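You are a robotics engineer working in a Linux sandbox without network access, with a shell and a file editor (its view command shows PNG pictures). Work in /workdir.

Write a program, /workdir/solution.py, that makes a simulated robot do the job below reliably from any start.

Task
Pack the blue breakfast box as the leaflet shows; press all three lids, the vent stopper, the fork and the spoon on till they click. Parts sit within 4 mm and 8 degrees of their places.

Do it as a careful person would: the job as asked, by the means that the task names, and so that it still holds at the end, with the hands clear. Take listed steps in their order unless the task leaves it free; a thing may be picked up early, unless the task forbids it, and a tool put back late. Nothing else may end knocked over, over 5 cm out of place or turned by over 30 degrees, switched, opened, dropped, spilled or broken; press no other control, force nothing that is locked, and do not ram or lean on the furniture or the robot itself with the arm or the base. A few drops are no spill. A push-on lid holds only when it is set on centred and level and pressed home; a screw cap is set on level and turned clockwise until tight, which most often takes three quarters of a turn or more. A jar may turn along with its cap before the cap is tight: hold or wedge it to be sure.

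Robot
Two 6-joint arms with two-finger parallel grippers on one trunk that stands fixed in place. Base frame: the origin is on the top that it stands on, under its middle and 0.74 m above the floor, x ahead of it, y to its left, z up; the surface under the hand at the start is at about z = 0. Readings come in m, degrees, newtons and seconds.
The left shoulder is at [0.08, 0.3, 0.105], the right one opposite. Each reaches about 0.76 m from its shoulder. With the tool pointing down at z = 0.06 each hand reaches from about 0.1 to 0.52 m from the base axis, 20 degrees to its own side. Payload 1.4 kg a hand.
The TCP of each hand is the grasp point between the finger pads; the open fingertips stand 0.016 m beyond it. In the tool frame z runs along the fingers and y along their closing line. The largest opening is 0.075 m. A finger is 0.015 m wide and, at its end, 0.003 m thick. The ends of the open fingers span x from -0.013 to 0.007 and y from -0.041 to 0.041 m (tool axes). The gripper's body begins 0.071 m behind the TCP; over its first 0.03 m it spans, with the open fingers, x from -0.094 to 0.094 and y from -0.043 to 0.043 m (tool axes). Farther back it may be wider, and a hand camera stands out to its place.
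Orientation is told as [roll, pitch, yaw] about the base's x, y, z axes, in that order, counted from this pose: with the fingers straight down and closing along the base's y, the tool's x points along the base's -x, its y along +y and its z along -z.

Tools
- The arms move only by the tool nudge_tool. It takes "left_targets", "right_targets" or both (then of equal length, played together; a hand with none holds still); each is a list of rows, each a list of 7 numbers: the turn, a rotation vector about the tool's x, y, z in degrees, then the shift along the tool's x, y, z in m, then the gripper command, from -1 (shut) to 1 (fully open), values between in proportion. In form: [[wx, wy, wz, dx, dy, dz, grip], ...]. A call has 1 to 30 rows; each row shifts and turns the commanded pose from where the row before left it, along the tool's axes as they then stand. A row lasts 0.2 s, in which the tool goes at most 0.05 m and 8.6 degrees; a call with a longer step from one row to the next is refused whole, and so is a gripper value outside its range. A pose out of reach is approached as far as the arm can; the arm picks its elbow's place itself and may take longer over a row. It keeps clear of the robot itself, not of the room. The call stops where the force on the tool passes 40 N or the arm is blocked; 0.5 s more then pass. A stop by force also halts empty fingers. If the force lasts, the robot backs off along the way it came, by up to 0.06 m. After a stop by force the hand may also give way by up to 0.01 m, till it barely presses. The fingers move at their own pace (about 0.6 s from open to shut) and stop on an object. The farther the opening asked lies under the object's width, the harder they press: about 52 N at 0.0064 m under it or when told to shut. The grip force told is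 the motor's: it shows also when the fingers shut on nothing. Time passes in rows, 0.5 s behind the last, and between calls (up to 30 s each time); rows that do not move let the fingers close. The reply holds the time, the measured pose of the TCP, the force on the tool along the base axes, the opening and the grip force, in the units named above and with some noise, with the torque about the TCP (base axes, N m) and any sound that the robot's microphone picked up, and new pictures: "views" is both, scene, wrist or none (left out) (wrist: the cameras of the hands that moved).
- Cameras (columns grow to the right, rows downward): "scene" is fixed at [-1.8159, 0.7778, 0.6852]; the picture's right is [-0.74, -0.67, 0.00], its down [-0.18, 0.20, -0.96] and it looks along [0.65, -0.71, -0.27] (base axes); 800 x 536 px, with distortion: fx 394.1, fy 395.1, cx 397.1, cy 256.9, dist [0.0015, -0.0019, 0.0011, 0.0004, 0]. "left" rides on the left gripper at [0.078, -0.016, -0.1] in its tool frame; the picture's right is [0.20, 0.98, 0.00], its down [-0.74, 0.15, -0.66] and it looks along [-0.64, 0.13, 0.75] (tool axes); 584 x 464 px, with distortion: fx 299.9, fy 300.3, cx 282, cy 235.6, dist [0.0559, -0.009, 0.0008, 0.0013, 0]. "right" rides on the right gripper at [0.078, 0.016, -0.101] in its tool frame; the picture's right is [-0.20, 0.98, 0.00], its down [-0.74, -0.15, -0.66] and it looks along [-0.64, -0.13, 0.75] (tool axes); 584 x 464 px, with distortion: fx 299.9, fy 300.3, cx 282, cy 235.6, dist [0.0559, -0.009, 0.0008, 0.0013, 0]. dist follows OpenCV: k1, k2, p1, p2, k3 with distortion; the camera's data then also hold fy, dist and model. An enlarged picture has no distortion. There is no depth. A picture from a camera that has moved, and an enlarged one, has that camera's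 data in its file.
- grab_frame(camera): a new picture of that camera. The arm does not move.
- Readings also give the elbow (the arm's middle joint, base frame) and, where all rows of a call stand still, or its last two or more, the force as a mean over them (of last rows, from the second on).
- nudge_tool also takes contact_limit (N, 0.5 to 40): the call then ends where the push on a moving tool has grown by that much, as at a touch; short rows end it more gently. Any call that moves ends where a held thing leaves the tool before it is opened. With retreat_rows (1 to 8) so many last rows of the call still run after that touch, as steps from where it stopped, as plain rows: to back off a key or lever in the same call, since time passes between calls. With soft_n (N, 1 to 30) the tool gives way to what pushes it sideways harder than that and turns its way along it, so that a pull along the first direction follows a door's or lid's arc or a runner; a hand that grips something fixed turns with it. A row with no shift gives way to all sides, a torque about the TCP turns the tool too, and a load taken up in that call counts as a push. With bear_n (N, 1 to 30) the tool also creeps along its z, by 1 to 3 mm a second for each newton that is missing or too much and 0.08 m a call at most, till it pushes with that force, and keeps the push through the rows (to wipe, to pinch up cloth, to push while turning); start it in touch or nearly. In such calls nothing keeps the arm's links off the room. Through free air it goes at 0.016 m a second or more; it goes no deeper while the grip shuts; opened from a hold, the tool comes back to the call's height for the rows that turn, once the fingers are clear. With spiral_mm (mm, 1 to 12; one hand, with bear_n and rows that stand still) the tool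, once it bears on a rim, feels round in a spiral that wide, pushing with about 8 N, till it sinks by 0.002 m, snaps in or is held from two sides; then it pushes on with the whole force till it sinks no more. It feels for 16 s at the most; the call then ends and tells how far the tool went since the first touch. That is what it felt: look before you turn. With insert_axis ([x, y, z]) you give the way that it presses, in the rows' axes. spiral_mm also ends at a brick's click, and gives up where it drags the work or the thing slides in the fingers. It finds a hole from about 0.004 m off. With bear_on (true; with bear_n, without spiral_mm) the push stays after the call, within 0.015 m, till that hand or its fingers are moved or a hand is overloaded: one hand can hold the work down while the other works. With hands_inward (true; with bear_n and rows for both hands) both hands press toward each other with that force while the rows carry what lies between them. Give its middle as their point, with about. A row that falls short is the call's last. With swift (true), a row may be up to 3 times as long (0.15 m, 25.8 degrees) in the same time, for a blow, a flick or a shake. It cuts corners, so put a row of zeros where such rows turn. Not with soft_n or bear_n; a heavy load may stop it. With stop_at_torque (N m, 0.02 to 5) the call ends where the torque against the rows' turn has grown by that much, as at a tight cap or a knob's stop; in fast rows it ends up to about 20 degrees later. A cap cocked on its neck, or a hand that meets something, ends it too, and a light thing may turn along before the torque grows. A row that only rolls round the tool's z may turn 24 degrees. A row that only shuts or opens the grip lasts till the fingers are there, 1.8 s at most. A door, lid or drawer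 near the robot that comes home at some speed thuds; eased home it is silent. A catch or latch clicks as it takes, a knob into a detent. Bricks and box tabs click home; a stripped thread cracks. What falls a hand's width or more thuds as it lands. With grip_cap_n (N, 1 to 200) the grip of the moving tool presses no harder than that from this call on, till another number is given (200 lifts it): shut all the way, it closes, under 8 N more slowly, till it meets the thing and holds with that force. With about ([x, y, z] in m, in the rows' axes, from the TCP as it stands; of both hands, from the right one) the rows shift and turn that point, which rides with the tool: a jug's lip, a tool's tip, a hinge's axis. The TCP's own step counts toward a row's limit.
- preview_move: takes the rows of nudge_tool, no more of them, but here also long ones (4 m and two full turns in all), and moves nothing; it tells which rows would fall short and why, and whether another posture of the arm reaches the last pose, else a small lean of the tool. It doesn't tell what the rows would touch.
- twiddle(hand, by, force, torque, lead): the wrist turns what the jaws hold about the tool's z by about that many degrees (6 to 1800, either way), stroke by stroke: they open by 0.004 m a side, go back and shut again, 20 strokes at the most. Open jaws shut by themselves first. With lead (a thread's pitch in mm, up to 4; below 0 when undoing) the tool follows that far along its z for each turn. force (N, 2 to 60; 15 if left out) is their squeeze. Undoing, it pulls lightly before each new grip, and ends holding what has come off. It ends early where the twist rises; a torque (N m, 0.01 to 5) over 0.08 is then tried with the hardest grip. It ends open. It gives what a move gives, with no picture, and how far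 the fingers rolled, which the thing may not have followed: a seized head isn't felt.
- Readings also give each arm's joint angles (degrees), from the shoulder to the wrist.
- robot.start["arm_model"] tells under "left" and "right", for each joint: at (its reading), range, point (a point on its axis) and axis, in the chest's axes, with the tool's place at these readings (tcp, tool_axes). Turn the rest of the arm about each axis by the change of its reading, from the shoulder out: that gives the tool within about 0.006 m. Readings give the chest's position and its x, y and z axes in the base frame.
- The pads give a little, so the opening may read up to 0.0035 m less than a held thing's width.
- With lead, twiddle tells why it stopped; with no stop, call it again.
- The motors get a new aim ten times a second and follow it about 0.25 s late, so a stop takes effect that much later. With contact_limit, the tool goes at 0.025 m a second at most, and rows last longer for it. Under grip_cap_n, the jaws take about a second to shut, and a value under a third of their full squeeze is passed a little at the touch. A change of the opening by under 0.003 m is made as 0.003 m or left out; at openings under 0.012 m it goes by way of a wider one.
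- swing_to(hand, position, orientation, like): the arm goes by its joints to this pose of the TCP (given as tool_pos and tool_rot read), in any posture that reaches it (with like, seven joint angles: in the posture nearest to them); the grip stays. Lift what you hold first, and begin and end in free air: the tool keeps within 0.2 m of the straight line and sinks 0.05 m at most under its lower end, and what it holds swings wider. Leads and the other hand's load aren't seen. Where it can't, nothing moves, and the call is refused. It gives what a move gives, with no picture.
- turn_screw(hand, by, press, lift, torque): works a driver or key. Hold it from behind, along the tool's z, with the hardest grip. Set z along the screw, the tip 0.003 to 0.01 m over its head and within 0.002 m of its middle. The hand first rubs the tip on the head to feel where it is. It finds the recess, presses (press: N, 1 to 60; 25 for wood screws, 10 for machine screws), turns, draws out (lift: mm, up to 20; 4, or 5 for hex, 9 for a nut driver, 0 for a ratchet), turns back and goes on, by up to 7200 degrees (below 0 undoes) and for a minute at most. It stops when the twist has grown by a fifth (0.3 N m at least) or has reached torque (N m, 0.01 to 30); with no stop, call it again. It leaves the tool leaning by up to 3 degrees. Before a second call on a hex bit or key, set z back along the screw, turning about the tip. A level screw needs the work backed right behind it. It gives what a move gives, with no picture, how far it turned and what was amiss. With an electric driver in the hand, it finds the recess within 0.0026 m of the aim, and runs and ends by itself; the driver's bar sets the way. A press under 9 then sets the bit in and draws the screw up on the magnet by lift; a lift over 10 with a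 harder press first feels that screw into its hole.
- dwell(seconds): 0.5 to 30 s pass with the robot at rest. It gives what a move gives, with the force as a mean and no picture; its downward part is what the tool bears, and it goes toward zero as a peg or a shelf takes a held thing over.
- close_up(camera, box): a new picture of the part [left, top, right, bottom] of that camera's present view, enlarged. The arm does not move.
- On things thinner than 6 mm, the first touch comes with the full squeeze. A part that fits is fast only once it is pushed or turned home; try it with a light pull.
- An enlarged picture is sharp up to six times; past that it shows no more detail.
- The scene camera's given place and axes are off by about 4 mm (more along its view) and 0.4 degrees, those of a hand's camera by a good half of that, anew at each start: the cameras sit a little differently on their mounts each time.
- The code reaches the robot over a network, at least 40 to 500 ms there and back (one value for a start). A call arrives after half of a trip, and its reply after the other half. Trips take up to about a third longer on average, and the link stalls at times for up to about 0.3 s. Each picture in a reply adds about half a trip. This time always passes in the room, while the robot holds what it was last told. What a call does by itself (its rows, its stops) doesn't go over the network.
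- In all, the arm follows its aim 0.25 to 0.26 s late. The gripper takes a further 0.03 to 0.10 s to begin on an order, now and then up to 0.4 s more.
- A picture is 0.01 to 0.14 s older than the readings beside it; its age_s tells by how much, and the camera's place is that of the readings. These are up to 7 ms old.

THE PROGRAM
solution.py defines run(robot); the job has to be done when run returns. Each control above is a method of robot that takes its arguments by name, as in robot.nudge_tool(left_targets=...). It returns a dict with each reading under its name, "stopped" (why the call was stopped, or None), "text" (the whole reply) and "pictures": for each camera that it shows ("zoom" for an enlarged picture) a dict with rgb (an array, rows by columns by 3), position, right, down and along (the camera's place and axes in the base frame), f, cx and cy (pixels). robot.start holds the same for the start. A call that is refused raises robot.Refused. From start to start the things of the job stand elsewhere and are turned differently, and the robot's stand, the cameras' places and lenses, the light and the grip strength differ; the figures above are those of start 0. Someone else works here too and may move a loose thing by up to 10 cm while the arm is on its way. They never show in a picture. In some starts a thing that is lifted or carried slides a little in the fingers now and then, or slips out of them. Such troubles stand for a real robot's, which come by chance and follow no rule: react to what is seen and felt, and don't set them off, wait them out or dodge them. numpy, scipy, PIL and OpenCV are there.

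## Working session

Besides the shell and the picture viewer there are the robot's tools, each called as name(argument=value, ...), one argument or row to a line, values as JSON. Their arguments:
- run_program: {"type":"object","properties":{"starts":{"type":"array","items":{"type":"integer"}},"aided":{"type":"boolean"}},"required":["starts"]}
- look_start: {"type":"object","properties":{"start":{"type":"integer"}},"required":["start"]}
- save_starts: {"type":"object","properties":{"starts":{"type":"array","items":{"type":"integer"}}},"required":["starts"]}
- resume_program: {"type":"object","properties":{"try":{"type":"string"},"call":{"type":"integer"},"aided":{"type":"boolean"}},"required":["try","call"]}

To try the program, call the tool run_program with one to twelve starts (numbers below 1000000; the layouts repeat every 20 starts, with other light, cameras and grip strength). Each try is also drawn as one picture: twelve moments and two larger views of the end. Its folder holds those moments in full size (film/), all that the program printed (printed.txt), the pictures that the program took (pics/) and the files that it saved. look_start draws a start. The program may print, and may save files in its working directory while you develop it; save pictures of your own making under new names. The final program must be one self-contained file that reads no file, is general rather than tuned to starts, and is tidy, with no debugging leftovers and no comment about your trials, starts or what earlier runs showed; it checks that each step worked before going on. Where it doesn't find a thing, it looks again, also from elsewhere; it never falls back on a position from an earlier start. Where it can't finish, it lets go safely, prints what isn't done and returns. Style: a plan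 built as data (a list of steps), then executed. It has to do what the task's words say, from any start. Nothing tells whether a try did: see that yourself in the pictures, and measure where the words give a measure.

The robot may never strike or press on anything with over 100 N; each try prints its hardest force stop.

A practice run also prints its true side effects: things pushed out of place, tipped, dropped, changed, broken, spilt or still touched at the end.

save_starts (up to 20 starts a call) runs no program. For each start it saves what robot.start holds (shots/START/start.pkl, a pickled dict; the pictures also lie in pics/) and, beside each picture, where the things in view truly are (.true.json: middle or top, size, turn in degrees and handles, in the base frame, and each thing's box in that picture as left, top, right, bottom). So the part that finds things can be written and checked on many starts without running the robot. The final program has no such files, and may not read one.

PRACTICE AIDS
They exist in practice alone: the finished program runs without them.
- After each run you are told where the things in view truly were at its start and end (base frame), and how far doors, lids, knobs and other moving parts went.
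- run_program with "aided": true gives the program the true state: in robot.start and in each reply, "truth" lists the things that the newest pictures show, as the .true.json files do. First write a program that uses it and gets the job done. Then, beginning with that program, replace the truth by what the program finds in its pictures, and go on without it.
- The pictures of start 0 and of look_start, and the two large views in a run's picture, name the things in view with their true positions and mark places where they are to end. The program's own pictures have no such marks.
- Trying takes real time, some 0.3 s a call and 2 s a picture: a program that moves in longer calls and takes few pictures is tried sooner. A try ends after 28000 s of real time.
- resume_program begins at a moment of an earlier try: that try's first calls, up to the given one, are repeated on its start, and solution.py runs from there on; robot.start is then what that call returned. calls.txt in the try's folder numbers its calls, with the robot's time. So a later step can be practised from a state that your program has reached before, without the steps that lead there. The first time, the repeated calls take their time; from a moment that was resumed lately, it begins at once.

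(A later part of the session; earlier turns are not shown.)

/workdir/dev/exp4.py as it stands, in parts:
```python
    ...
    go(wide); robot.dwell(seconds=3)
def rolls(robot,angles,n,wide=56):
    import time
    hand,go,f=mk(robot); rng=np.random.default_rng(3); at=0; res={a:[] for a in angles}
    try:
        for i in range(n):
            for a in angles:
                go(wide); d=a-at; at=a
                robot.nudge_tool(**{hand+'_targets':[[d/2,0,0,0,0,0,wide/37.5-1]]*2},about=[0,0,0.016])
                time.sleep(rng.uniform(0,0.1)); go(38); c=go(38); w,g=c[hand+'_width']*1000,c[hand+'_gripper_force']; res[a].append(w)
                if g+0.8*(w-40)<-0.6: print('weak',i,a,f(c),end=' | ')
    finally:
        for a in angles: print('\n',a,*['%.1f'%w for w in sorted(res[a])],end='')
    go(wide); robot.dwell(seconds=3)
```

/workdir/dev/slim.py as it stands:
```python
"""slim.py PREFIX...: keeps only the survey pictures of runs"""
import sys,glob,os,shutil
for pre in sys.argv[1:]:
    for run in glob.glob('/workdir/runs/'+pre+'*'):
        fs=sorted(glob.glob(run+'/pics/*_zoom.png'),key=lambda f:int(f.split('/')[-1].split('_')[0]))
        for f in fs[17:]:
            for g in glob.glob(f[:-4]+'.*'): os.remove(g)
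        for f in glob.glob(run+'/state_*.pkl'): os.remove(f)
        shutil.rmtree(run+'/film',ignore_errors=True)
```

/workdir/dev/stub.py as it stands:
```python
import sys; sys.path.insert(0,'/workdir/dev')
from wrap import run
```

resume_program(
  try="083_start222",
  call=324,
)

```text
start 222: the program ran to its end; ended at 1101 s after 394 calls; force stops 0; side effects: lunch sandwich2 broken; picture: runs/097_start222/film.png
truly, at the start (base frame, m): blue breakfast box middle [0.327, -0.044, 0.028], turned -98.0 degrees; long divider middle [0.404, 0.128, 0.033], turned -90.0 degrees; short divider middle [0.259, 0.13, 0.033], turned 0.0 degrees; green dip pot middle [0.151, 0.164, 0.018], turned 115.0 degrees; red dip pot middle [0.234, 0.295, 0.028], turned -90.0 degrees; toasted sandwich middle [0.34, 0.293, 0.026], turned 19.0 degrees; toasted sandwich middle [0.181, 0.005, 0.016], turned -160.0 degrees; green pot lid middle [0.314, 0.21, 0.015], turned -90.0 degrees; red pot lid middle [0.332, 0.384, 0.015], turned -77.0 degrees; box lid middle [0.381, -0.314, 0.026], turned -94.0 degrees; orange fork middle [0.212, -0.285, 0.023], turned -94.0 degrees; orange spoon middle [0.272, -0.289, 0.023], turned -94.0 degrees; grey packing board middle [0.344, 0.235, 0.013], turned -90.0 degrees; black packing board middle [0.319, -0.339, 0.009], turned -94.0 degrees; leaflet middle [0.6, -0.051, 0.133], turned -90.0 degrees; napkin middle [0.326, -0.62, 0.024], its own corners [[0.333, -0.635, 0.001], [0.389, -0.701, 0.005], [0.402, -0.629, 0.031], [0.207, -0.533, 0.003]], 23% lying open
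truly, at the end (base frame, m): blue breakfast box middle [0.327, -0.044, 0.028], turned -98.0 degrees; long divider middle [0.323, -0.066, 0.027], turned -98.0 degrees; short divider middle [0.319, -0.101, 0.027], turned -98.0 degrees; toasted sandwich middle [0.306, -0.003, 0.02], turned -98.0 degrees; toasted sandwich middle [0.185, 0.008, 0.016], turned -159.0 degrees; green pot lid middle [0.348, -0.106, 0.037], turned 69.0 degrees; red pot lid middle [0.289, -0.096, 0.037], turned 170.0 degrees; box lid middle [0.381, -0.314, 0.026], turned -94.0 degrees; orange fork middle [0.212, -0.285, 0.023], turned -94.0 degrees; orange spoon middle [0.272, -0.289, 0.023], turned -94.0 degrees; grey packing board middle [0.344, 0.235, 0.013], turned -90.0 degrees; black packing board middle [0.319, -0.339, 0.009], turned -94.0 degrees; leaflet middle [0.6, -0.051, 0.133], turned -90.0 degrees
weak 4 5 38.5/0.2 | weak 4 -5 37.4/0.6 | weak 5 0 37.7/0.4 | weak 5 3 37.7/0.4 | weak 5 -3 37.7/0.4 | weak 5 2 37.0/0.5 | weak 5 -2 37.0/0.8 | weak 5 5 37.4/0.9 | weak 5 -5 37.4/0.2 | weak 6 0 37.4/0.3 | weak 6 3 36.6/0.9 | weak 6 -3 37.0/1.1 | weak 6 2 37.0/0.8 | weak 6 -2 37.0/0.9 | weak 6 5 37.4/0.0 | weak 6 -5 37.4/0.2 | weak 7 3 37.0/1.1 | weak 7 -3 37.0/1.5 | weak 7 2 37.0/0.6 | weak 7 -2 37.4/0.7 | weak 7 5 38.5/0.6 | weak 7 -5 37.7/0.7 | weak 8 0 36.6/1.3 | weak 8 3 37.0/0.4 | weak 8 -3 37.0/0.6 | weak 8 2 37.4/0.3 | weak 8 -2 37.4/0.1 | weak 8 5 37.4/0.9 | weak 8 -5 37.7/0.4 | weak 9 0 36.6/0.7 | weak 9 3 37.0/0.8 | weak 9 -3 37.4/0.8 | weak 9 2 37.4/1.1 | weak 9 -2 37.4/0.5 | weak 9 5 37.4/0.6 | weak 9 -5 36.6/1.3 | weak 10 3 38.1/0.7 | weak 10 -3 38.5/0.6 | weak 10 2 37.4/0.1 | weak 10 -2 37.4/0.5 | weak 10 5 36.6/1.3 | weak 10 -5 37.0/1.1 | weak 11 0 37.0/1.0 | weak 11 -3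 37.4/0.9 | weak 11 2 37.7/0.6 | weak 11 -2 36.6/1.0 | weak 11 5 37.0/0.3 | weak 11 -5 37.0/1.2 | weak 12 0 37.4/0.9 | weak 12 3 37.4/0.9 | weak 12 -3 37.7/0.2 | weak 12 2 36.6/0.9 | weak 12 5 37.0/0.4 | weak 12 -5 37.4/1.2 | weak 13 0 37.4/1.3 | weak 13 3 37.4/1.0 | weak 13 -3 37.7/0.5 | weak 13 2 37.7/1.0 | weak 13 -2 37.0/0.4 | weak 13 5 37.0/1.0 | weak 13 -5 37.4/1.2 | 
 0 36.6 36.6 37.0 37.0 37.4 37.4 37.4 37.7 37.7 38.5 40.3 40.7 42.9 43.7
 3 36.6 37.0 37.0 37.0 37.4 37.4 37.4 37.7 37.7 38.1 38.5 38.9 39.2 39.6
 -3 37.0 37.0 37.0 37.4 37.4 37.4 37.7 37.7 37.7 37.7 38.1 38.5 39.6 40.3
 2 36.6 37.0 37.0 37.0 37.4 37.4 37.4 37.4 37.4 37.7 37.7 37.7 38.1 39.2
 -2 36.6 37.0 37.0 37.0 37.4 37.4 37.4 37.4 37.4 37.7 38.5 39.2 39.6 40.3
 5 36.6 37.0 37.0 37.0 37.4 37.4 37.4 37.4 38.1 38.5 38.5 39.2 39.2 41.1
 -5 36.6 37.0 37.0 37.4 37.4 37.4 37.4 37.4 37.7 37.7 38.1 39.6 39.6 39.6
```

```bash
cd /workdir; cat >> dev/exp4.py <<'EOF'
def speeds(robot,hand='right'):
    def go(ws,dz=0,**k): return robot.nudge_tool(**{hand+'_targets':[[0,0,0,0,0,dz/1000*(-1)**i,w/37.5-1] for i,w in enumerate(np.atleast_1d(ws))]},**k)
    W=lambda r:r[hand+'_width']*1000
    for cap in (1,1.5,2,4,7,10):
        out=[]
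        for a,b in ((56,38),(50,38),(44,38),(70,10)):
            t=go(a,grip_cap_n=cap)['t']; r=go(b); out.append('%d>%d %.1fs w%.1f'%(a,b,r['t']-t,W(r)))
        print('cap',cap,*out,sep=' | ')
    for cap in (2,200):
        for dz in (0,0.2):
            out=[]
            for n,d in ((1,1),(1,2),(2,1),(4,1),(5,1),(8,0.5),(10,0.5),(14,0.5),(20,0.2)):
                go(60,grip_cap_n=cap); t=go(50)['t']; r=go(50-d*np.arange(1,n+1),dz); out.append('%dx%g %.1fs w%.1f'%(n,d,r['t']-t,W(r)))
            print('cap',cap,'dz',dz,*out,sep=' | ')
    print(go(49)['text'][-300:])
EOF
cat > solution.py <<'EOF'
import sys,time; sys.path.insert(0,'/workdir/dev')
import exp4
def run(robot): exp4.speeds(robot)
EOF
```

```text
(no output)
```

resume_program(
  try="083_start222",
  call=283,
)

```text
start 222: the program ran to its end; ended at 792 s after 157 calls; force stops 0; side effects: none; picture: runs/098_start222/film.png
truly, at the start (base frame, m): blue breakfast box middle [0.327, -0.044, 0.028], turned -98.0 degrees; long divider middle [0.404, 0.128, 0.033], turned -90.0 degrees; short divider middle [0.259, 0.13, 0.033], turned 0.0 degrees; green dip pot middle [0.151, 0.164, 0.018], turned 115.0 degrees; red dip pot middle [0.234, 0.295, 0.028], turned -90.0 degrees; toasted sandwich middle [0.34, 0.293, 0.026], turned 19.0 degrees; toasted sandwich middle [0.181, 0.005, 0.016], turned -160.0 degrees; green pot lid middle [0.314, 0.21, 0.015], turned -90.0 degrees; red pot lid middle [0.332, 0.384, 0.015], turned -77.0 degrees; box lid middle [0.381, -0.314, 0.026], turned -94.0 degrees; orange fork middle [0.212, -0.285, 0.023], turned -94.0 degrees; orange spoon middle [0.272, -0.289, 0.023], turned -94.0 degrees; grey packing board middle [0.344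, 0.235, 0.013], turned -90.0 degrees; black packing board middle [0.319, -0.339, 0.009], turned -94.0 degrees; leaflet middle [0.6, -0.051, 0.133], turned -90.0 degrees; napkin middle [0.326, -0.62, 0.024], its own corners [[0.333, -0.635, 0.001], [0.389, -0.701, 0.005], [0.402, -0.629, 0.031], [0.207, -0.533, 0.003]], 23% lying open
truly, at the end (base frame, m): blue breakfast box middle [0.327, -0.044, 0.028], turned -98.0 degrees; long divider middle [0.323, -0.066, 0.027], turned -98.0 degrees; short divider middle [0.319, -0.101, 0.027], turned -98.0 degrees; toasted sandwich middle [0.34, 0.293, 0.026], turned 19.0 degrees; toasted sandwich middle [0.181, 0.005, 0.016], turned -160.0 degrees; green pot lid middle [0.348, -0.106, 0.037], turned 69.0 degrees; red pot lid middle [0.289, -0.096, 0.037], turned 170.0 degrees; box lid middle [0.381, -0.314, 0.026], turned -94.0 degrees; orange vent stopper middle [0.155, -0.386, 0.009], turned 113.0 degrees; orange fork middle [0.212, -0.285, 0.023], turned -94.0 degrees; orange spoon middle [0.272, -0.289, 0.023], turned -94.0 degrees; grey packing board middle [0.344, 0.235, 0.013], turned -90.0 degrees; napkin middle [0.326, -0.62, 0.024], its own corners [[0.333, -0.635, 0.001], [0.389, -0.701, 0.005], [0.402, -0.629, 0.031], [0.207, -0.533, 0.003]], 23% lying open; black packing board middle [0.319, -0.339, 0.009], turned -94.0 degrees; leaflet middle [0.6, -0.051, 0.133], turned -90.0 degrees
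cap | 1 | 56>38 1.8s w36.6 | 50>38 1.3s w36.6 | 44>38 0.8s w36.6 | 70>10 4.6s w7.4
cap | 1.5 | 56>38 1.8s w37.7 | 50>38 1.6s w37.0 | 44>38 1.0s w37.0 | 70>10 4.5s w7.8
cap | 2 | 56>38 1.8s w37.4 | 50>38 1.4s w38.5 | 44>38 1.0s w38.5 | 70>10 4.6s w8.5
cap | 4 | 56>38 1.6s w38.5 | 50>38 1.4s w37.4 | 44>38 1.0s w37.4 | 70>10 5.1s w10.0
cap | 7 | 56>38 1.8s w39.6 | 50>38 1.4s w39.6 | 44>38 0.9s w39.6 | 70>10 5.2s w11.1
cap | 10 | 56>38 1.8s w40.0 | 50>38 1.4s w40.0 | 44>38 1.0s w37.7 | 70>10 4.4s w9.6
cap | 2 | dz | 0 | 1x1 0.7s w49.6 | 1x2 1.2s w48.5 | 2x1 1.0s w45.5 | 4x1 1.4s w46.6 | 5x1 2.1s w45.5 | 8x0.5 2.1s w45.5 | 10x0.5 3.1s w45.9 | 14x0.5 3.4s w41.8 | 20x0.2 4.5s w46.6
cap | 2 | dz | 0.2 | 1x1 0.8s w49.6 | 1x2 1.2s w46.6 | 2x1 1.1s w46.6 | 4x1 1.5s w46.6 | 5x1 2.1s w43.7 | 8x0.5 2.2s w45.9 | 10x0.5 2.8s w45.9 | 14x0.5 3.5s w42.5 | 20x0.2 4.5s w46.6
cap | 200 | dz | 0 | 1x1 0.8s w49.6 | 1x2 0.8s w49.6 | 2x1 1.0s w49.6 | 4x1 1.4s w46.6 | 5x1 1.6s w46.6 | 8x0.5 2.2s w46.6 | 10x0.5 2.6s w46.6 | 14x0.5 3.4s w43.7 | 20x0.2 4.6s w46.6
cap | 200 | dz | 0.2 | 1x1 0.8s w49.6 | 1x2 0.8s w49.6 | 2x1 1.0s w49.6 | 4x1 1.3s w46.6 | 5x1 1.6s w46.6 | 8x0.5 2.3s w46.6 | 10x0.5 2.7s w46.6 | 14x0.5 3.6s w43.7 | 20x0.2 4.6s w46.6
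0.0
right_joint angles: [-64.9, -3.1, 0.0, 84.9, 84.2, 90.1, 0.1]
right_elbow: [0.063, -0.305, 0.369]
right joints allow a turn about the tool's z of: [120.0, -120.0]
chest position: [-0.0001, 0.0001, 0.1052]
chest axes: [[1.0, 0.0, 0.0], [0.0, 1.0, 0.0], [0.0, 0.0, 1.0]]
head pan, tilt: [7.0, 50.2]
```

```bash
cd /workdir; ./py - <<'EOF'
s=open('/workdir/dev/exp4.py').read()
s=s.replace("""                if g+0.8*(w-40)<-0.6: print('weak',i,a,f(c),end=' | ')
    finally:
        for a in angles: print('\\n',a,*['%.1f'%w for w in sorted(res[a])],end='')
    go(wide); robot.dwell(seconds=3)""","""                weak=(weak+[g+0.8*(w-40)<-0.6])[-3:]
                if weak[-1]: print('weak',i,a,f(c),end=' | ')
                if sum(weak)==3: return
    finally:
        for a in angles: w=np.array(res[a]); print('\\n',a,'n',len(w),'<39.8:',(w<39.8).sum(),'<41:',(w<41).sum(),end='')
        go(wide); robot.dwell(seconds=3)""").replace("res={a:[] for a in angles}","res={a:[] for a in angles}; weak=[]")
s=s.replace("go(wide); d=a-at","wide=base+rng.uniform(0,jit); go(wide); d=a-at").replace("def rolls(robot,angles,n,wide=56):","def rolls(robot,angles,n,base=56,jit=0):")
open('/workdir/dev/exp4.py','w').write(s)
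EOF
cat > solution.py <<'EOF'
import sys,time; sys.path.insert(0,'/workdir/dev')
import exp4
def run(robot): exp4.rolls(robot,[0,2,-2,3,-3],36)
EOF
```

```text
(no output)
```

resume_program(
  try="083_start222",
  call=283,
)

```text
start 222: the program ran to its end; ended at 1377 s after 722 calls; force stops 0; side effects: none; picture: runs/099_start222/film.png
truly, at the start (base frame, m): blue breakfast box middle [0.327, -0.044, 0.028], turned -98.0 degrees; long divider middle [0.404, 0.128, 0.033], turned -90.0 degrees; short divider middle [0.259, 0.13, 0.033], turned 0.0 degrees; green dip pot middle [0.151, 0.164, 0.018], turned 115.0 degrees; red dip pot middle [0.234, 0.295, 0.028], turned -90.0 degrees; toasted sandwich middle [0.34, 0.293, 0.026], turned 19.0 degrees; toasted sandwich middle [0.181, 0.005, 0.016], turned -160.0 degrees; green pot lid middle [0.314, 0.21, 0.015], turned -90.0 degrees; red pot lid middle [0.332, 0.384, 0.015], turned -77.0 degrees; box lid middle [0.381, -0.314, 0.026], turned -94.0 degrees; orange fork middle [0.212, -0.285, 0.023], turned -94.0 degrees; orange spoon middle [0.272, -0.289, 0.023], turned -94.0 degrees; grey packing board middle [0.344, 0.235, 0.013], turned -90.0 degrees; black packing board middle [0.319, -0.339, 0.009], turned -94.0 degrees; leaflet middle [0.6, -0.051, 0.133], turned -90.0 degrees; napkin middle [0.326, -0.62, 0.024], its own corners [[0.333, -0.635, 0.001], [0.389, -0.701, 0.005], [0.402, -0.629, 0.031], [0.207, -0.533, 0.003]], 23% lying open
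truly, at the end (base frame, m): blue breakfast box middle [0.327, -0.044, 0.028], turned -98.0 degrees; long divider middle [0.323, -0.066, 0.027], turned -98.0 degrees; short divider middle [0.319, -0.101, 0.027], turned -98.0 degrees; toasted sandwich middle [0.341, 0.294, 0.026], turned 19.0 degrees; toasted sandwich middle [0.181, 0.005, 0.016], turned -160.0 degrees; green pot lid middle [0.348, -0.106, 0.037], turned 69.0 degrees; red pot lid middle [0.289, -0.096, 0.037], turned 170.0 degrees; box lid middle [0.381, -0.314, 0.026], turned -94.0 degrees; orange vent stopper middle [0.155, -0.386, 0.009], turned 113.0 degrees; orange fork middle [0.212, -0.285, 0.023], turned -94.0 degrees; orange spoon middle [0.272, -0.289, 0.023], turned -94.0 degrees; grey packing board middle [0.344, 0.235, 0.013], turned -90.0 degrees; napkin middle [0.326, -0.62, 0.024], its own corners [[0.333, -0.635, 0.001], [0.389, -0.701, 0.005], [0.402, -0.629, 0.031], [0.207, -0.533, 0.003]], 23% lying open; black packing board middle [0.319, -0.339, 0.009], turned -94.0 degrees; leaflet middle [0.6, -0.051, 0.133], turned -90.0 degrees

 0 n 36 <39.8: 20 <41: 27
 2 n 36 <39.8: 34 <41: 36
 -2 n 36 <39.8: 33 <41: 36
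 3 n 36 <39.8: 34 <41: 36
 -3 n 36 <39.8: 34 <41: 36
```

resume_program(
  try="083_start222",
  call=324,
)

```text
start 222: the program ran to its end; ended at 927 s after 250 calls; force stops 0; side effects: lunch sandwich2 broken; picture: runs/100_start222/film.png
truly, at the start (base frame, m): blue breakfast box middle [0.327, -0.044, 0.028], turned -98.0 degrees; long divider middle [0.404, 0.128, 0.033], turned -90.0 degrees; short divider middle [0.259, 0.13, 0.033], turned 0.0 degrees; green dip pot middle [0.151, 0.164, 0.018], turned 115.0 degrees; red dip pot middle [0.234, 0.295, 0.028], turned -90.0 degrees; toasted sandwich middle [0.34, 0.293, 0.026], turned 19.0 degrees; toasted sandwich middle [0.181, 0.005, 0.016], turned -160.0 degrees; green pot lid middle [0.314, 0.21, 0.015], turned -90.0 degrees; red pot lid middle [0.332, 0.384, 0.015], turned -77.0 degrees; box lid middle [0.381, -0.314, 0.026], turned -94.0 degrees; orange fork middle [0.212, -0.285, 0.023], turned -94.0 degrees; orange spoon middle [0.272, -0.289, 0.023], turned -94.0 degrees; grey packing board middle [0.344, 0.235, 0.013], turned -90.0 degrees; black packing board middle [0.319, -0.339, 0.009], turned -94.0 degrees; leaflet middle [0.6, -0.051, 0.133], turned -90.0 degrees; napkin middle [0.326, -0.62, 0.024], its own corners [[0.333, -0.635, 0.001], [0.389, -0.701, 0.005], [0.402, -0.629, 0.031], [0.207, -0.533, 0.003]], 23% lying open
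truly, at the end (base frame, m): blue breakfast box middle [0.327, -0.044, 0.028], turned -98.0 degrees; long divider middle [0.323, -0.066, 0.027], turned -98.0 degrees; short divider middle [0.319, -0.101, 0.027], turned -98.0 degrees; toasted sandwich middle [0.306, -0.003, 0.02], turned -98.0 degrees; toasted sandwich middle [0.185, 0.004, 0.016], turned -159.0 degrees; green pot lid middle [0.348, -0.106, 0.037], turned 69.0 degrees; red pot lid middle [0.289, -0.096, 0.037], turned 170.0 degrees; box lid middle [0.381, -0.314, 0.026], turned -94.0 degrees; orange fork middle [0.212, -0.285, 0.023], turned -94.0 degrees; orange spoon middle [0.272, -0.289, 0.023], turned -94.0 degrees; grey packing board middle [0.344, 0.235, 0.013], turned -90.0 degrees; black packing board middle [0.319, -0.339, 0.009], turned -94.0 degrees; leaflet middle [0.6, -0.051, 0.133], turned -90.0 degrees
weak 11 -3 37.7/0.1 | weak 12 0 37.0/0.8 | weak 12 2 37.4/1.4 | 
 0 n 13 <39.8: 11 <41: 13
 2 n 13 <39.8: 12 <41: 12
 -2 n 12 <39.8: 11 <41: 12
 3 n 12 <39.8: 12 <41: 12
 -3 n 12 <39.8: 12 <41: 12
```

```bash
cd /workdir; sed -i 's/^CLASPS = .*/CLASPS = [(0, 3.2), (2, 3.2), (-2, 3.2), (2, 2), (-2, 1.5), (3, 1), (-3, 0)]/' src/h_arm.py; grep -n "^CLASPS" src/h_arm.py; cat dev/final.py; ./py final.py; wc solution.py; python3 -m py_compile solution.py && echo ok; grep -n "note\|open(\|import " solution.py; ./py slim.py 084 085 086 087 088 089 09 100 2>&1 | tail -2
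```

```text
10:CLASPS = [(0, 3.2), (2, 3.2), (-2, 3.2), (2, 2), (-2, 1.5), (3, 1), (-3, 0)]
"""Writes the standalone program (no notes)."""
import re,sys,ast,build
s=build.source()
s=s.replace("def note(*words):\n    pass\n\n\n","")
s=''.join(l for l in s.splitlines(True) if not re.match(r'\s*note\(',l) and '# dev' not in l)
assert 'note' not in s
ast.parse(s)
open(sys.argv[1] if len(sys.argv)>1 else '/workdir/solution.py','w').write(s)
print(len(s.splitlines()),'lines')
2105 lines
  2105  13373 105790 solution.py
ok
9:import re
10:from copy import copy
11:from dataclasses import dataclass, field, replace
12:from functools import cache, cached_property
13:from itertools import combinations, permutations, product
15:import cv2
16:import numpy as np
17:from scipy.ndimage import gaussian_filter1d
18:from scipy.optimize import least_squares
19:from scipy.spatial import ConvexHull
20:from scipy.spatial.distance import cdist
21:from scipy.spatial.transform import Rotation
```

run_program(
  starts=[240,241,242,243,244,245,246,247,248,249,250,251],
)

```text
start 240: the program ran to its end; ended at 965 s after 545 calls; force stops 0; side effects: none; picture: runs/101_start240/film.png
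truly, at the start (base frame, m): blue breakfast box middle [0.306, -0.043, 0.028], turned -97.0 degrees; long divider middle [0.404, 0.128, 0.033], turned -90.0 degrees; short divider middle [0.259, 0.13, 0.033], turned 0.0 degrees; green dip pot middle [0.135, 0.151, 0.018], turned -166.0 degrees; red dip pot middle [0.234, 0.295, 0.028], turned -90.0 degrees; toasted sandwich middle [0.501, 0.359, 0.024], turned -55.0 degrees; toasted sandwich middle [0.173, 0.007, 0.016], turned -111.0 degrees; green pot lid middle [0.314, 0.21, 0.015], turned -90.0 degrees; red pot lid middle [0.291, 0.379, 0.015], turned -117.0 degrees; box lid middle [0.461, -0.399, 0.026], turned -171.0 degrees; orange fork middle [0.234, -0.309, 0.023], turned -90.0 degrees; orange spoon middle [0.294, -0.308, 0.023], turned -90.0 degrees; black packing board middle [0.344, -0.355, 0.009], turned -90.0 degrees; grey packing board middle [0.344, 0.235, 0.013], turned -90.0 degrees; leaflet middle [0.609, -0.066, 0.133], turned -91.0 degrees; napkin middle [0.326, -0.62, 0.024], its own corners [[0.333, -0.635, 0.001], [0.389, -0.701, 0.005], [0.402, -0.629, 0.031], [0.207, -0.533, 0.003]], 23% lying open
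truly, at the end (base frame, m): blue breakfast box middle [0.306, -0.046, 0.028], turned -98.0 degrees; long divider middle [0.303, -0.067, 0.027], turned -98.0 degrees; toasted sandwich middle [0.284, -0.005, 0.02], turned 83.0 degrees; red pot lid middle [0.268, -0.099, 0.037], turned 176.0 degrees; box lid middle [0.306, -0.046, 0.064], turned -98.0 degrees; orange vent stopper middle [0.296, -0.12, 0.063], turned -3.0 degrees; orange fork middle [0.263, -0.04, 0.068], turned -97.0 degrees; orange spoon middle [0.348, -0.051, 0.068], turned -98.0 degrees; napkin middle [0.326, -0.62, 0.024], its own corners [[0.333, -0.635, 0.001], [0.389, -0.701, 0.005], [0.402, -0.629, 0.031], [0.207, -0.533, 0.003]], 23% lying open; black packing board middle [0.344, -0.355, 0.009], turned -90.0 degrees; grey packing board middle [0.344, 0.235, 0.013], turned -90.0 degrees

start 241: the program ran to its end; ended at 1077 s after 569 calls; force stops 0; side effects: none; picture: runs/101_start241/film.png
truly, at the start (base frame, m): blue breakfast box middle [0.326, 0.015, 0.028], turned -97.0 degrees; long divider middle [0.404, 0.228, 0.033], turned -90.0 degrees; short divider middle [0.259, 0.23, 0.033], turned 0.0 degrees; green dip pot middle [0.24, 0.146, 0.021], turned -1.0 degrees; toasted sandwich middle [0.519, 0.322, 0.021], turned -109.0 degrees; green pot lid middle [0.314, 0.31, 0.015], turned -90.0 degrees; box lid middle [0.404, -0.225, 0.026], turned -90.0 degrees; grey packing board middle [0.344, 0.335, 0.013], turned -90.0 degrees; black packing board middle [0.344, -0.255, 0.009], turned -90.0 degrees; napkin middle [0.326, -0.52, 0.024], its own corners [[0.333, -0.535, 0.001], [0.389, -0.601, 0.005], [0.402, -0.529, 0.031], [0.207, -0.433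, 0.003]], 23% lying open; leaflet middle [0.596, 0.04, 0.133], turned -90.0 degrees; blue cooling board middle [0.384, -0.27, -0.264], turned -90.0 degrees
truly, at the end (base frame, m): blue breakfast box middle [0.325, 0.015, 0.028], turned -97.0 degrees; long divider middle [0.322, -0.007, 0.027], turned -97.0 degrees; toasted sandwich middle [0.357, 0.049, 0.02], turned 83.0 degrees; green pot lid middle [0.349, -0.045, 0.037], turned -82.0 degrees; box lid middle [0.325, 0.015, 0.064], turned -97.0 degrees; orange vent stopper middle [0.316, -0.058, 0.063], turned 114.0 degrees; orange fork middle [0.283, 0.021, 0.068], turned -97.0 degrees; orange spoon middle [0.368, 0.01, 0.068], turned -97.0 degrees; napkin middle [0.326, -0.52, 0.024], its own corners [[0.333, -0.535, 0.001], [0.389, -0.601, 0.005], [0.402, -0.529, 0.031], [0.207, -0.433, 0.003]], 23% lying open; grey packing board middle [0.344, 0.335, 0.013], turned -90.0 degrees; black packing board middle [0.344, -0.255, 0.009], turned -90.0 degrees

start 242: the program ran to its end; ended at 922 s after 540 calls; force stops 0; side effects: none; picture: runs/101_start242/film.png
truly, at the start (base frame, m): blue breakfast box middle [0.327, -0.044, 0.028], turned -98.0 degrees; long divider middle [0.404, 0.128, 0.033], turned -90.0 degrees; green dip pot middle [0.151, 0.164, 0.018], turned 115.0 degrees; red dip pot middle [0.234, 0.295, 0.028], turned -90.0 degrees; toasted sandwich middle [0.34, 0.293, 0.026], turned 19.0 degrees; toasted sandwich middle [0.181, 0.005, 0.016], turned -160.0 degrees; green pot lid middle [0.314, 0.21, 0.015], turned -90.0 degrees; red pot lid middle [0.332, 0.384, 0.015], turned -77.0 degrees; box lid middle [0.381, -0.314, 0.026], turned -94.0 degrees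; orange fork middle [0.212, -0.285, 0.023], turned -94.0 degrees; orange spoon middle [0.272, -0.289, 0.023], turned -94.0 degrees; grey packing board middle [0.344, 0.235, 0.013], turned -90.0 degrees; black packing board middle [0.319, -0.339, 0.009], turned -94.0 degrees; leaflet middle [0.6, -0.051, 0.133], turned -90.0 degrees; napkin middle [0.326, -0.62, 0.024], its own corners [[0.333, -0.635, 0.001], [0.389, -0.701, 0.005], [0.402, -0.629, 0.031], [0.207, -0.533, 0.003]], 23% lying open
truly, at the end (base frame, m): blue breakfast box middle [0.323, -0.052, 0.028], turned -98.0 degrees; long divider middle [0.32, -0.074, 0.027], turned -98.0 degrees; toasted sandwich middle [0.299, -0.009, 0.02], turned -98.0 degrees; red pot lid middle [0.284, -0.105, 0.037], turned 125.0 degrees; box lid middle [0.323, -0.052, 0.064], turned -98.0 degrees; orange vent stopper middle [0.312, -0.125, 0.063], turned -134.0 degrees; orange fork middle [0.28, -0.045, 0.068], turned -98.0 degrees; orange spoon middle [0.366, -0.057, 0.068], turned -98.0 degrees; napkin middle [0.326, -0.62, 0.024], its own corners [[0.333, -0.635, 0.001], [0.389, -0.701, 0.005], [0.402, -0.629, 0.031], [0.207, -0.533, 0.003]], 23% lying open; black packing board middle [0.319, -0.339, 0.009], turned -94.0 degrees; grey packing board middle [0.344, 0.235, 0.013], turned -90.0 degrees

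start 243: the program ran to its end; ended at 1186 s after 593 calls; force stops 0; side effects: none; picture: runs/101_start243/film.png
truly, at the start (base frame, m): blue breakfast box middle [0.281, -0.025, 0.028], turned -107.0 degrees; long divider middle [0.354, 0.178, 0.033], turned -90.0 degrees; short divider middle [0.209, 0.18, 0.033], turned 0.0 degrees; green dip pot middle [0.382, 0.473, 0.021], turned 175.0 degrees; red dip pot middle [0.184, 0.345, 0.028], turned -90.0 degrees; toasted sandwich middle [0.405, 0.367, 0.026], turned -7.0 degrees; toasted sandwich middle [0.373, 0.291, 0.026], turned -170.0 degrees; green pot lid middle [0.264, 0.26, 0.015], turned -90.0 degrees; red pot lid middle [0.131, 0.182, 0.012], turned 78.0 degrees; box lid middle [0.342, -0.275, 0.026], turned -88.0 degrees; orange fork middle [0.172, -0.264, 0.023], turned -88.0 degrees; orange spoon middle [0.232, -0.262, 0.023], turned -88.0 degrees; grey packing board middle [0.294, 0.285, 0.013], turned -90.0 degrees; black packing board middle [0.283, -0.307, 0.009], turned -88.0 degrees; leaflet middle [0.566, -0.034, 0.133], turned -91.0 degrees; napkin middle [0.276, -0.57, 0.024], its own corners [[0.283, -0.585, 0.001], [0.339, -0.651, 0.005], [0.352, -0.579, 0.031], [0.157, -0.483, 0.003]], 23% lying open
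truly, at the end (base frame, m): blue breakfast box middle [0.279, -0.025, 0.028], turned -107.0 degrees; long divider middle [0.272, -0.046, 0.027], turned -107.0 degrees; green dip pot middle [0.292, -0.089, 0.022], turned -56.0 degrees; toasted sandwich middle [0.265, 0.019, 0.02], turned -107.0 degrees; toasted sandwich middle [0.316, 0.003, 0.02], turned -107.0 degrees; box lid middle [0.279, -0.025, 0.064], turned -107.0 degrees; orange vent stopper middle [0.258, -0.096, 0.063], turned 141.0 degrees; orange fork middle [0.238, -0.012, 0.068], turned -107.0 degrees; orange spoon middle [0.32, -0.037, 0.068], turned -107.0 degrees; napkin middle [0.276, -0.57, 0.024], its own corners [[0.283, -0.585, 0.001], [0.339, -0.651, 0.005], [0.352, -0.579, 0.031], [0.157, -0.483, 0.003]], 23% lying open; black packing board middle [0.283, -0.307, 0.009], turned -88.0 degrees; grey packing board middle [0.294, 0.285, 0.013], turned -90.0 degrees

start 244: the program ran to its end; ended at 1047 s after 621 calls; force stops 0; side effects: none; picture: runs/101_start244/film.png
truly, at the start (base frame, m): blue breakfast box middle [0.322, 0.031, 0.028], turned -73.0 degrees; long divider middle [0.404, 0.228, 0.033], turned -90.0 degrees; short divider middle [0.259, 0.23, 0.033], turned 0.0 degrees; green dip pot middle [0.233, 0.189, 0.028], turned -86.0 degrees; red dip pot middle [0.234, 0.395, 0.028], turned -90.0 degrees; toasted sandwich middle [0.451, 0.381, 0.026], turned -62.0 degrees; toasted sandwich middle [0.306, 0.483, 0.026], turned -41.0 degrees; green pot lid middle [0.314, 0.31, 0.015], turned -90.0 degrees; red pot lid middle [0.019, 0.147, 0.005], turned 150.0 degrees; box lid middle [0.404, -0.225, 0.026], turned -90.0 degrees; orange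 vent stopper middle [0.446, -0.073, 0.009], turned -44.0 degrees; orange fork middle [0.234, -0.209, 0.023], turned -90.0 degrees; orange spoon middle [0.294, -0.208, 0.023], turned -90.0 degrees; grey packing board middle [0.344, 0.335, 0.013], turned -90.0 degrees; black packing board middle [0.344, -0.255, 0.009], turned -90.0 degrees; napkin middle [0.326, -0.52, 0.024], its own corners [[0.333, -0.535, 0.001], [0.389, -0.601, 0.005], [0.402, -0.529, 0.031], [0.207, -0.433, 0.003]], 23% lying open
truly, at the end (base frame, m): blue breakfast box middle [0.322, 0.032, 0.028], turned -73.0 degrees; long divider middle [0.329, 0.011, 0.027], turned -73.0 degrees; toasted sandwich middle [0.337, 0.075, 0.02], turned 108.0 degrees; toasted sandwich middle [0.286, 0.059, 0.02], turned -72.0 degrees; green pot lid middle [0.37, -0.014, 0.037], turned 47.0 degrees; box lid middle [0.322, 0.032, 0.064], turned -73.0 degrees; orange vent stopper middle [0.344, -0.039, 0.063], turned 79.0 degrees; orange fork middle [0.281, 0.02, 0.068], turned -72.0 degrees; orange spoon middle [0.363, 0.045, 0.068], turned -73.0 degrees; napkin middle [0.326, -0.52, 0.024], its own corners [[0.333, -0.535, 0.001], [0.389, -0.601, 0.005], [0.402, -0.529, 0.031], [0.207, -0.433, 0.003]], 23% lying open; grey packing board middle [0.344, 0.335, 0.013], turned -90.0 degrees; black packing board middle [0.344, -0.255, 0.009], turned -90.0 degrees

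start 245: the program ran to its end; ended at 1147 s after 556 calls; force stops 0; side effects: none; picture: runs/101_start245/film.png
truly, at the start (base frame, m): blue breakfast box middle [0.341, -0.057, 0.028], turned -98.0 degrees; long divider middle [0.404, 0.128, 0.033], turned -90.0 degrees; short divider middle [0.259, 0.13, 0.033], turned 0.0 degrees; green dip pot middle [0.385, 0.295, 0.028], turned -43.0 degrees; red dip pot middle [0.234, 0.295, 0.028], turned -90.0 degrees; toasted sandwich middle [0.484, 0.338, 0.026], turned 50.0 degrees; toasted sandwich middle [0.334, 0.4, 0.023], turned -78.0 degrees; green pot lid middle [0.314, 0.21, 0.015], turned -90.0 degrees; red pot lid middle [0.134, 0.182, 0.005], turned -126.0 degrees; box lid middle [0.378, -0.319, 0.026], turned -88.0 degrees; orange fork middle [0.207, -0.31, 0.023], turned -88.0 degrees; orange spoon middle [0.267, -0.307, 0.023], turned -88.0 degrees; grey packing board middle [0.344, 0.235, 0.013], turned -90.0 degrees; black packing board middle [0.319, -0.352, 0.009], turned -88.0 degrees; leaflet middle [0.607, -0.068, 0.133], turned -87.0 degrees; napkin middle [0.326, -0.62, 0.024], its own corners [[0.333, -0.635, 0.001], [0.389, -0.701, 0.005], [0.402, -0.629, 0.031], [0.207, -0.533, 0.003]], 23% lying open
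truly, at the end (base frame, m): blue breakfast box middle [0.341, -0.058, 0.028], turned -98.0 degrees; long divider middle [0.338, -0.079, 0.027], turned -98.0 degrees; green dip pot middle [0.362, -0.119, 0.022], turned -92.0 degrees; toasted sandwich middle [0.373, -0.024, 0.02], turned -98.0 degrees; toasted sandwich middle [0.319, -0.017, 0.02], turned 82.0 degrees; box lid middle [0.341, -0.058, 0.064], turned -98.0 degrees; orange vent stopper middle [0.33, -0.131, 0.063], turned 173.0 degrees; orange fork middle [0.298, -0.051, 0.068], turned -98.0 degrees; orange spoon middle [0.383, -0.064, 0.068], turned -98.0 degrees; napkin middle [0.326, -0.62, 0.024], its own corners [[0.333, -0.635, 0.001], [0.389, -0.701, 0.005], [0.402, -0.629, 0.031], [0.207, -0.533, 0.003]], 23% lying open; black packing board middle [0.319, -0.352, 0.009], turned -88.0 degrees; grey packing board middle [0.344, 0.235, 0.013], turned -90.0 degrees

start 246: the program ran to its end; ended at 879 s after 550 calls; force stops 0; side effects: none; picture: runs/101_start246/film.png
truly, at the start (base frame, m): blue breakfast box middle [0.286, 0.203, 0.028], turned -90.0 degrees; long divider middle [0.354, 0.378, 0.033], turned -90.0 degrees; short divider middle [0.209, 0.38, 0.033], turned 0.0 degrees; green dip pot middle [0.101, 0.532, 0.018], turned 6.0 degrees; red dip pot middle [0.184, 0.545, 0.028], turned -90.0 degrees; toasted sandwich middle [0.461, 0.559, 0.023], turned 127.0 degrees; toasted sandwich middle [0.358, 0.567, 0.026], turned -105.0 degrees; green pot lid middle [0.264, 0.46, 0.015], turned -90.0 degrees; red pot lid middle [0.397, 0.431, 0.015], turned -2.0 degrees; box lid middle [0.391, -0.117, 0.026], turned 167.0 degrees; orange fork middle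 [0.172, -0.039, 0.023], turned -93.0 degrees; orange spoon middle [0.231, -0.042, 0.023], turned -93.0 degrees; napkin middle [0.276, -0.37, 0.024], its own corners [[0.283, -0.385, 0.001], [0.339, -0.451, 0.005], [0.352, -0.379, 0.031], [0.157, -0.283, 0.003]], 23% lying open; grey packing board middle [0.294, 0.485, 0.013], turned -90.0 degrees; black packing board middle [0.279, -0.091, 0.009], turned -93.0 degrees
truly, at the end (base frame, m): blue breakfast box middle [0.283, 0.202, 0.028], turned -89.0 degrees; long divider middle [0.283, 0.18, 0.027], turned -88.0 degrees; short divider middle [0.284, 0.145, 0.027], turned -89.0 degrees; green dip pot middle [0.313, 0.145, 0.022], turned 20.0 degrees; red dip pot middle [0.254, 0.146, 0.022], turned 117.0 degrees; toasted sandwich middle [0.308, 0.241, 0.02], turned -88.0 degrees; toasted sandwich middle [0.255, 0.241, 0.02], turned 91.0 degrees; green pot lid middle [0.313, 0.145, 0.037], turned -77.0 degrees; box lid middle [0.283, 0.202, 0.064], turned -89.0 degrees; orange vent stopper middle [0.284, 0.128, 0.063], turned 60.0 degrees; orange fork middle [0.239, 0.202, 0.068], turned -89.0 degrees; orange spoon middle [0.326, 0.204, 0.068], turned -88.0 degrees; grey packing board middle [0.294, 0.485, 0.013], turned -90.0 degrees; napkin middle [0.276, -0.37, 0.024], its own corners [[0.283, -0.385, 0.001], [0.339, -0.451, 0.005], [0.352, -0.379, 0.031], [0.157, -0.283, 0.003]], 23% lying open

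start 247: the program ran to its end; ended at 876 s after 549 calls; force stops 0; side effects: none; picture: runs/101_start247/film.png
truly, at the start (base frame, m): blue breakfast box middle [0.305, 0.029, 0.028], turned -91.0 degrees; long divider middle [0.404, 0.228, 0.033], turned -90.0 degrees; green dip pot middle [0.436, 0.117, 0.018], turned 69.0 degrees; red dip pot middle [0.234, 0.395, 0.028], turned -90.0 degrees; toasted sandwich middle [0.404, 0.295, 0.026], turned -135.0 degrees; toasted sandwich middle [0.344, 0.469, 0.026], turned -10.0 degrees; green pot lid middle [0.314, 0.31, 0.015], turned -90.0 degrees; red pot lid middle [0.039, 0.113, 0.005], turned -37.0 degrees; box lid middle [0.404, -0.225, 0.026], turned -90.0 degrees; orange fork middle [0.234, -0.209, 0.023], turned -90.0 degrees; orange spoon middle [0.294, -0.208, 0.023], turned -90.0 degrees; grey packing board middle [0.344, 0.335, 0.013], turned -90.0 degrees; black packing board middle [0.344, -0.255, 0.009], turned -90.0 degrees; napkin middle [0.326, -0.52, 0.024], its own corners [[0.333, -0.535, 0.001], [0.389, -0.601, 0.005], [0.402, -0.529, 0.031], [0.207, -0.433, 0.003]], 23% lying open; leaflet middle [0.609, 0.065, 0.133], turned -89.0 degrees; blue cooling board middle [0.384, -0.27, -0.264], turned -90.0 degrees
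truly, at the end (base frame, m): blue breakfast box middle [0.305, 0.031, 0.028], turned -91.0 degrees; long divider middle [0.304, 0.01, 0.027], turned -91.0 degrees; green dip pot middle [0.334, -0.028, 0.022], turned 130.0 degrees; toasted sandwich middle [0.333, 0.067, 0.02], turned 89.0 degrees; toasted sandwich middle [0.278, 0.069, 0.02], turned -91.0 degrees; green pot lid middle [0.334, -0.028, 0.037], turned -107.0 degrees; box lid middle [0.305, 0.031, 0.064], turned -91.0 degrees; orange vent stopper middle [0.303, -0.043, 0.063], turned -2.0 degrees; orange fork middle [0.262, 0.033, 0.068], turned -91.0 degrees; orange spoon middle [0.348, 0.031, 0.068], turned -92.0 degrees; napkin middle [0.326, -0.52, 0.024], its own corners [[0.333, -0.535, 0.001], [0.389, -0.601, 0.005], [0.402, -0.529, 0.031], [0.207, -0.433, 0.003]], 23% lying open; grey packing board middle [0.344, 0.335, 0.013], turned -90.0 degrees; black packing board middle [0.344, -0.255, 0.009], turned -90.0 degrees

start 248: the program ran to its end; ended at 971 s after 565 calls; force stops 0; side effects: none; picture: runs/101_start248/film.png
truly, at the start (base frame, m): blue breakfast box middle [0.301, -0.072, 0.028], turned -95.0 degrees; long divider middle [0.404, 0.128, 0.033], turned -90.0 degrees; short divider middle [0.259, 0.13, 0.033], turned 0.0 degrees; green dip pot middle [0.385, 0.397, 0.024], turned 157.0 degrees; toasted sandwich middle [0.22, 0.391, 0.025], turned 165.0 degrees; toasted sandwich middle [0.493, 0.198, 0.026], turned 165.0 degrees; green pot lid middle [0.314, 0.21, 0.015], turned -90.0 degrees; red pot lid middle [0.189, 0.091, 0.011], turned 85.0 degrees; box lid middle [0.384, -0.321, 0.026], turned -91.0 degrees; orange fork middle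 [0.214, -0.303, 0.023], turned -91.0 degrees; orange spoon middle [0.274, -0.304, 0.023], turned -91.0 degrees; grey packing board middle [0.344, 0.235, 0.013], turned -90.0 degrees; black packing board middle [0.324, -0.351, 0.009], turned -91.0 degrees; leaflet middle [0.596, -0.06, 0.133], turned -90.0 degrees; napkin middle [0.326, -0.62, 0.024], its own corners [[0.333, -0.635, 0.001], [0.389, -0.701, 0.005], [0.402, -0.629, 0.031], [0.207, -0.533, 0.003]], 23% lying open; black parts board middle [0.384, 0.25, -0.271], turned -90.0 degrees
truly, at the end (base frame, m): blue breakfast box middle [0.301, -0.074, 0.028], turned -95.0 degrees; long divider middle [0.299, -0.095, 0.027], turned -95.0 degrees; green dip pot middle [0.328, -0.135, 0.022], turned -163.0 degrees; toasted sandwich middle [0.332, -0.038, 0.02], turned 86.0 degrees; box lid middle [0.301, -0.074, 0.064], turned -95.0 degrees; orange vent stopper middle [0.294, -0.148, 0.063], turned -63.0 degrees; orange fork middle [0.258, -0.07, 0.068], turned -95.0 degrees; orange spoon middle [0.344, -0.077, 0.068], turned -95.0 degrees; napkin middle [0.326, -0.62, 0.024], its own corners [[0.333, -0.635, 0.001], [0.389, -0.701, 0.005], [0.402, -0.629, 0.031], [0.207, -0.533, 0.003]], 23% lying open; black packing board middle [0.324, -0.351, 0.009], turned -91.0 degrees; grey packing board middle [0.344, 0.235, 0.013], turned -90.0 degrees

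start 249: the program ran to its end; ended at 526 s after 238 calls; force stops 0; side effects: none; picture: runs/101_start249/film.png
truly, at the start (base frame, m): blue breakfast box middle [0.334, -0.075, 0.028], turned -84.0 degrees; long divider middle [0.404, 0.128, 0.033], turned -90.0 degrees; short divider middle [0.259, 0.13, 0.033], turned 0.0 degrees; green dip pot middle [0.31, 0.072, 0.024], turned 130.0 degrees; red dip pot middle [0.234, 0.295, 0.028], turned -90.0 degrees; toasted sandwich middle [0.139, 0.161, 0.016], turned 44.0 degrees; toasted sandwich middle [0.342, 0.306, 0.026], turned -93.0 degrees; green pot lid middle [0.314, 0.21, 0.015], turned -90.0 degrees; red pot lid middle [0.416, 0.279, 0.015], turned -73.0 degrees; box lid middle [0.404, -0.325, 0.026], turned -90.0 degrees; orange vent stopper middle [0.244, -0.443, 0.019], turned -112.0 degrees; orange fork middle [0.234, -0.309, 0.023], turned -90.0 degrees; orange spoon middle [0.294, -0.308, 0.023], turned -90.0 degrees; grey packing board middle [0.344, 0.235, 0.013], turned -90.0 degrees; black packing board middle [0.344, -0.355, 0.009], turned -90.0 degrees; leaflet middle [0.612, -0.042, 0.133], turned -88.0 degrees
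truly, at the end (base frame, m): blue breakfast box middle [0.334, -0.076, 0.028], turned -84.0 degrees; long divider middle [0.336, -0.098, 0.027], turned -84.0 degrees; short divider middle [0.341, -0.133, 0.027], turned -84.0 degrees; green dip pot middle [0.32, 0.046, 0.021], turned -56.0 degrees; red dip pot middle [0.311, -0.137, 0.022], turned -14.0 degrees; toasted sandwich middle [0.139, 0.161, 0.016], turned 44.0 degrees; toasted sandwich middle [0.342, 0.307, 0.026], turned -93.0 degrees; green pot lid middle [0.314, 0.211, 0.015], turned -90.0 degrees; red pot lid middle [0.416, 0.279, 0.015], turned -73.0 degrees; box lid middle [0.404, -0.325, 0.026], turned -90.0 degrees; orange vent stopper middle [0.244, -0.443, 0.019], turned -112.0 degrees; orange fork middle [0.234, -0.309, 0.023], turned -90.0 degrees; orange spoon middle [0.294, -0.308, 0.023], turned -90.0 degrees; napkin middle [0.326, -0.62, 0.024], its own corners [[0.333, -0.635, 0.001], [0.389, -0.701, 0.005], [0.402, -0.629, 0.031], [0.207, -0.533, 0.003]], 23% lying open; black packing board middle [0.344, -0.355, 0.009], turned -90.0 degrees; grey packing board middle [0.344, 0.236, 0.013], turned -90.0 degrees
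Stopped, as no hand can take the green pot to its place. Not done: green pot, red pot lid, green pot lid, first sandwich, second sandwich, box lid, stopper, fork, spoon

start 250: the program ran to its end; ended at 962 s after 474 calls; force stops 0; side effects: lunch sandwich1 broken; picture: runs/101_start250/film.png
truly, at the start (base frame, m): blue breakfast box middle [0.333, -0.009, 0.028], turned -91.0 degrees; long divider middle [0.404, 0.178, 0.033], turned -90.0 degrees; short divider middle [0.259, 0.18, 0.033], turned 0.0 degrees; green dip pot middle [0.175, 0.222, 0.023], turned -60.0 degrees; red dip pot middle [0.234, 0.345, 0.028], turned -90.0 degrees; toasted sandwich middle [0.48, 0.363, 0.026], turned -103.0 degrees; toasted sandwich middle [0.34, 0.355, 0.026], turned -24.0 degrees; green pot lid middle [0.314, 0.26, 0.015], turned -90.0 degrees; red pot lid middle [0.196, 0.132, 0.011], turned 121.0 degrees; box lid middle [0.392, -0.255, 0.026], turned -94.0 degrees; orange fork middle [0.224, -0.228, 0.023], turned -94.0 degrees; orange spoon middle [0.284, -0.232, 0.023], turned -94.0 degrees; grey packing board middle [0.344, 0.285, 0.013], turned -90.0 degrees; black packing board middle [0.331, -0.281, 0.009], turned -94.0 degrees; napkin middle [0.326, -0.57, 0.024], its own corners [[0.333, -0.585, 0.001], [0.389, -0.651, 0.005], [0.402, -0.579, 0.031], [0.207, -0.483, 0.003]], 23% lying open; leaflet middle [0.602, 0.003, 0.133], turned -89.0 degrees
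truly, at the end (base frame, m): blue breakfast box middle [0.334, -0.009, 0.028], turned -92.0 degrees; long divider middle [0.333, -0.03, 0.027], turned -92.0 degrees; short divider middle [0.331, -0.067, 0.027], turned -91.0 degrees; green dip pot middle [0.363, -0.068, 0.022], turned -8.0 degrees; toasted sandwich middle [0.36, 0.029, 0.02], turned 88.0 degrees; toasted sandwich middle [0.307, 0.029, 0.02], turned -92.0 degrees; green pot lid middle [0.363, -0.068, 0.037], turned 11.0 degrees; red pot lid middle [0.3, -0.066, 0.037], turned -62.0 degrees; box lid middle [0.392, -0.255, 0.026], turned -94.0 degrees; orange fork middle [0.224, -0.228, 0.023], turned -94.0 degrees; orange spoon middle [0.284, -0.232, 0.023], turned -94.0 degrees; napkin middle [0.326, -0.57, 0.024], its own corners [[0.333, -0.585, 0.001], [0.389, -0.651, 0.005], [0.402, -0.579, 0.031], [0.207, -0.483, 0.003]], 23% lying open; black packing board middle [0.331, -0.281, 0.009], turned -94.0 degrees; grey packing board middle [0.344, 0.285, 0.013], turned -90.0 degrees
Stopped, as there is no room to shift the second sandwich. Not done: second sandwich, box lid, stopper, fork, spoon

start 251: the program ran to its end; ended at 1012 s after 511 calls; force stops 0; side effects: none; picture: runs/101_start251/film.png
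truly, at the start (base frame, m): blue breakfast box middle [0.343, -0.059, 0.028], turned -98.0 degrees; long divider middle [0.404, 0.128, 0.033], turned -90.0 degrees; short divider middle [0.259, 0.13, 0.033], turned 0.0 degrees; green dip pot middle [0.165, 0.127, 0.018], turned -106.0 degrees; red dip pot middle [0.234, 0.295, 0.028], turned -90.0 degrees; toasted sandwich middle [0.278, 0.374, 0.026], turned -165.0 degrees; toasted sandwich middle [0.475, 0.237, 0.026], turned -1.0 degrees; green pot lid middle [0.314, 0.21, 0.015], turned -90.0 degrees; red pot lid middle [0.115, -0.054, 0.005], turned -138.0 degrees; box lid middle [0.394, -0.329, 0.026], turned -93.0 degrees; orange fork middle [0.225, -0.305, 0.023], turned -93.0 degrees; orange spoon middle [0.285, -0.307, 0.023], turned -93.0 degrees; grey packing board middle [0.344, 0.235, 0.013], turned -90.0 degrees; black packing board middle [0.332, -0.356, 0.009], turned -93.0 degrees; leaflet middle [0.609, -0.047, 0.133], turned -90.0 degrees; napkin middle [0.326, -0.62, 0.024], its own corners [[0.333, -0.635, 0.001], [0.389, -0.701, 0.005], [0.402, -0.629, 0.031], [0.207, -0.533, 0.003]], 23% lying open
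truly, at the end (base frame, m): blue breakfast box middle [0.344, -0.059, 0.028], turned -98.0 degrees; long divider middle [0.341, -0.081, 0.027], turned -98.0 degrees; toasted sandwich middle [0.323, -0.02, 0.02], turned 82.0 degrees; toasted sandwich middle [0.376, -0.025, 0.02], turned -98.0 degrees; box lid middle [0.344, -0.059, 0.064], turned -98.0 degrees; orange vent stopper middle [0.334, -0.132, 0.063], turned 78.0 degrees; orange fork middle [0.302, -0.052, 0.068], turned -99.0 degrees; orange spoon middle [0.387, -0.064, 0.068], turned -98.0 degrees; napkin middle [0.326, -0.62, 0.024], its own corners [[0.333, -0.635, 0.001], [0.389, -0.701, 0.005], [0.402, -0.629, 0.031], [0.207, -0.533, 0.003]], 23% lying open; black packing board middle [0.332, -0.356, 0.009], turned -93.0 degrees; grey packing board middle [0.344, 0.235, 0.013], turned -90.0 degrees
```

```bash
cd /workdir; cp solution.py dev/fallback_101.py; cp dev/stub.py solution.py
```

```text
(no output)
```

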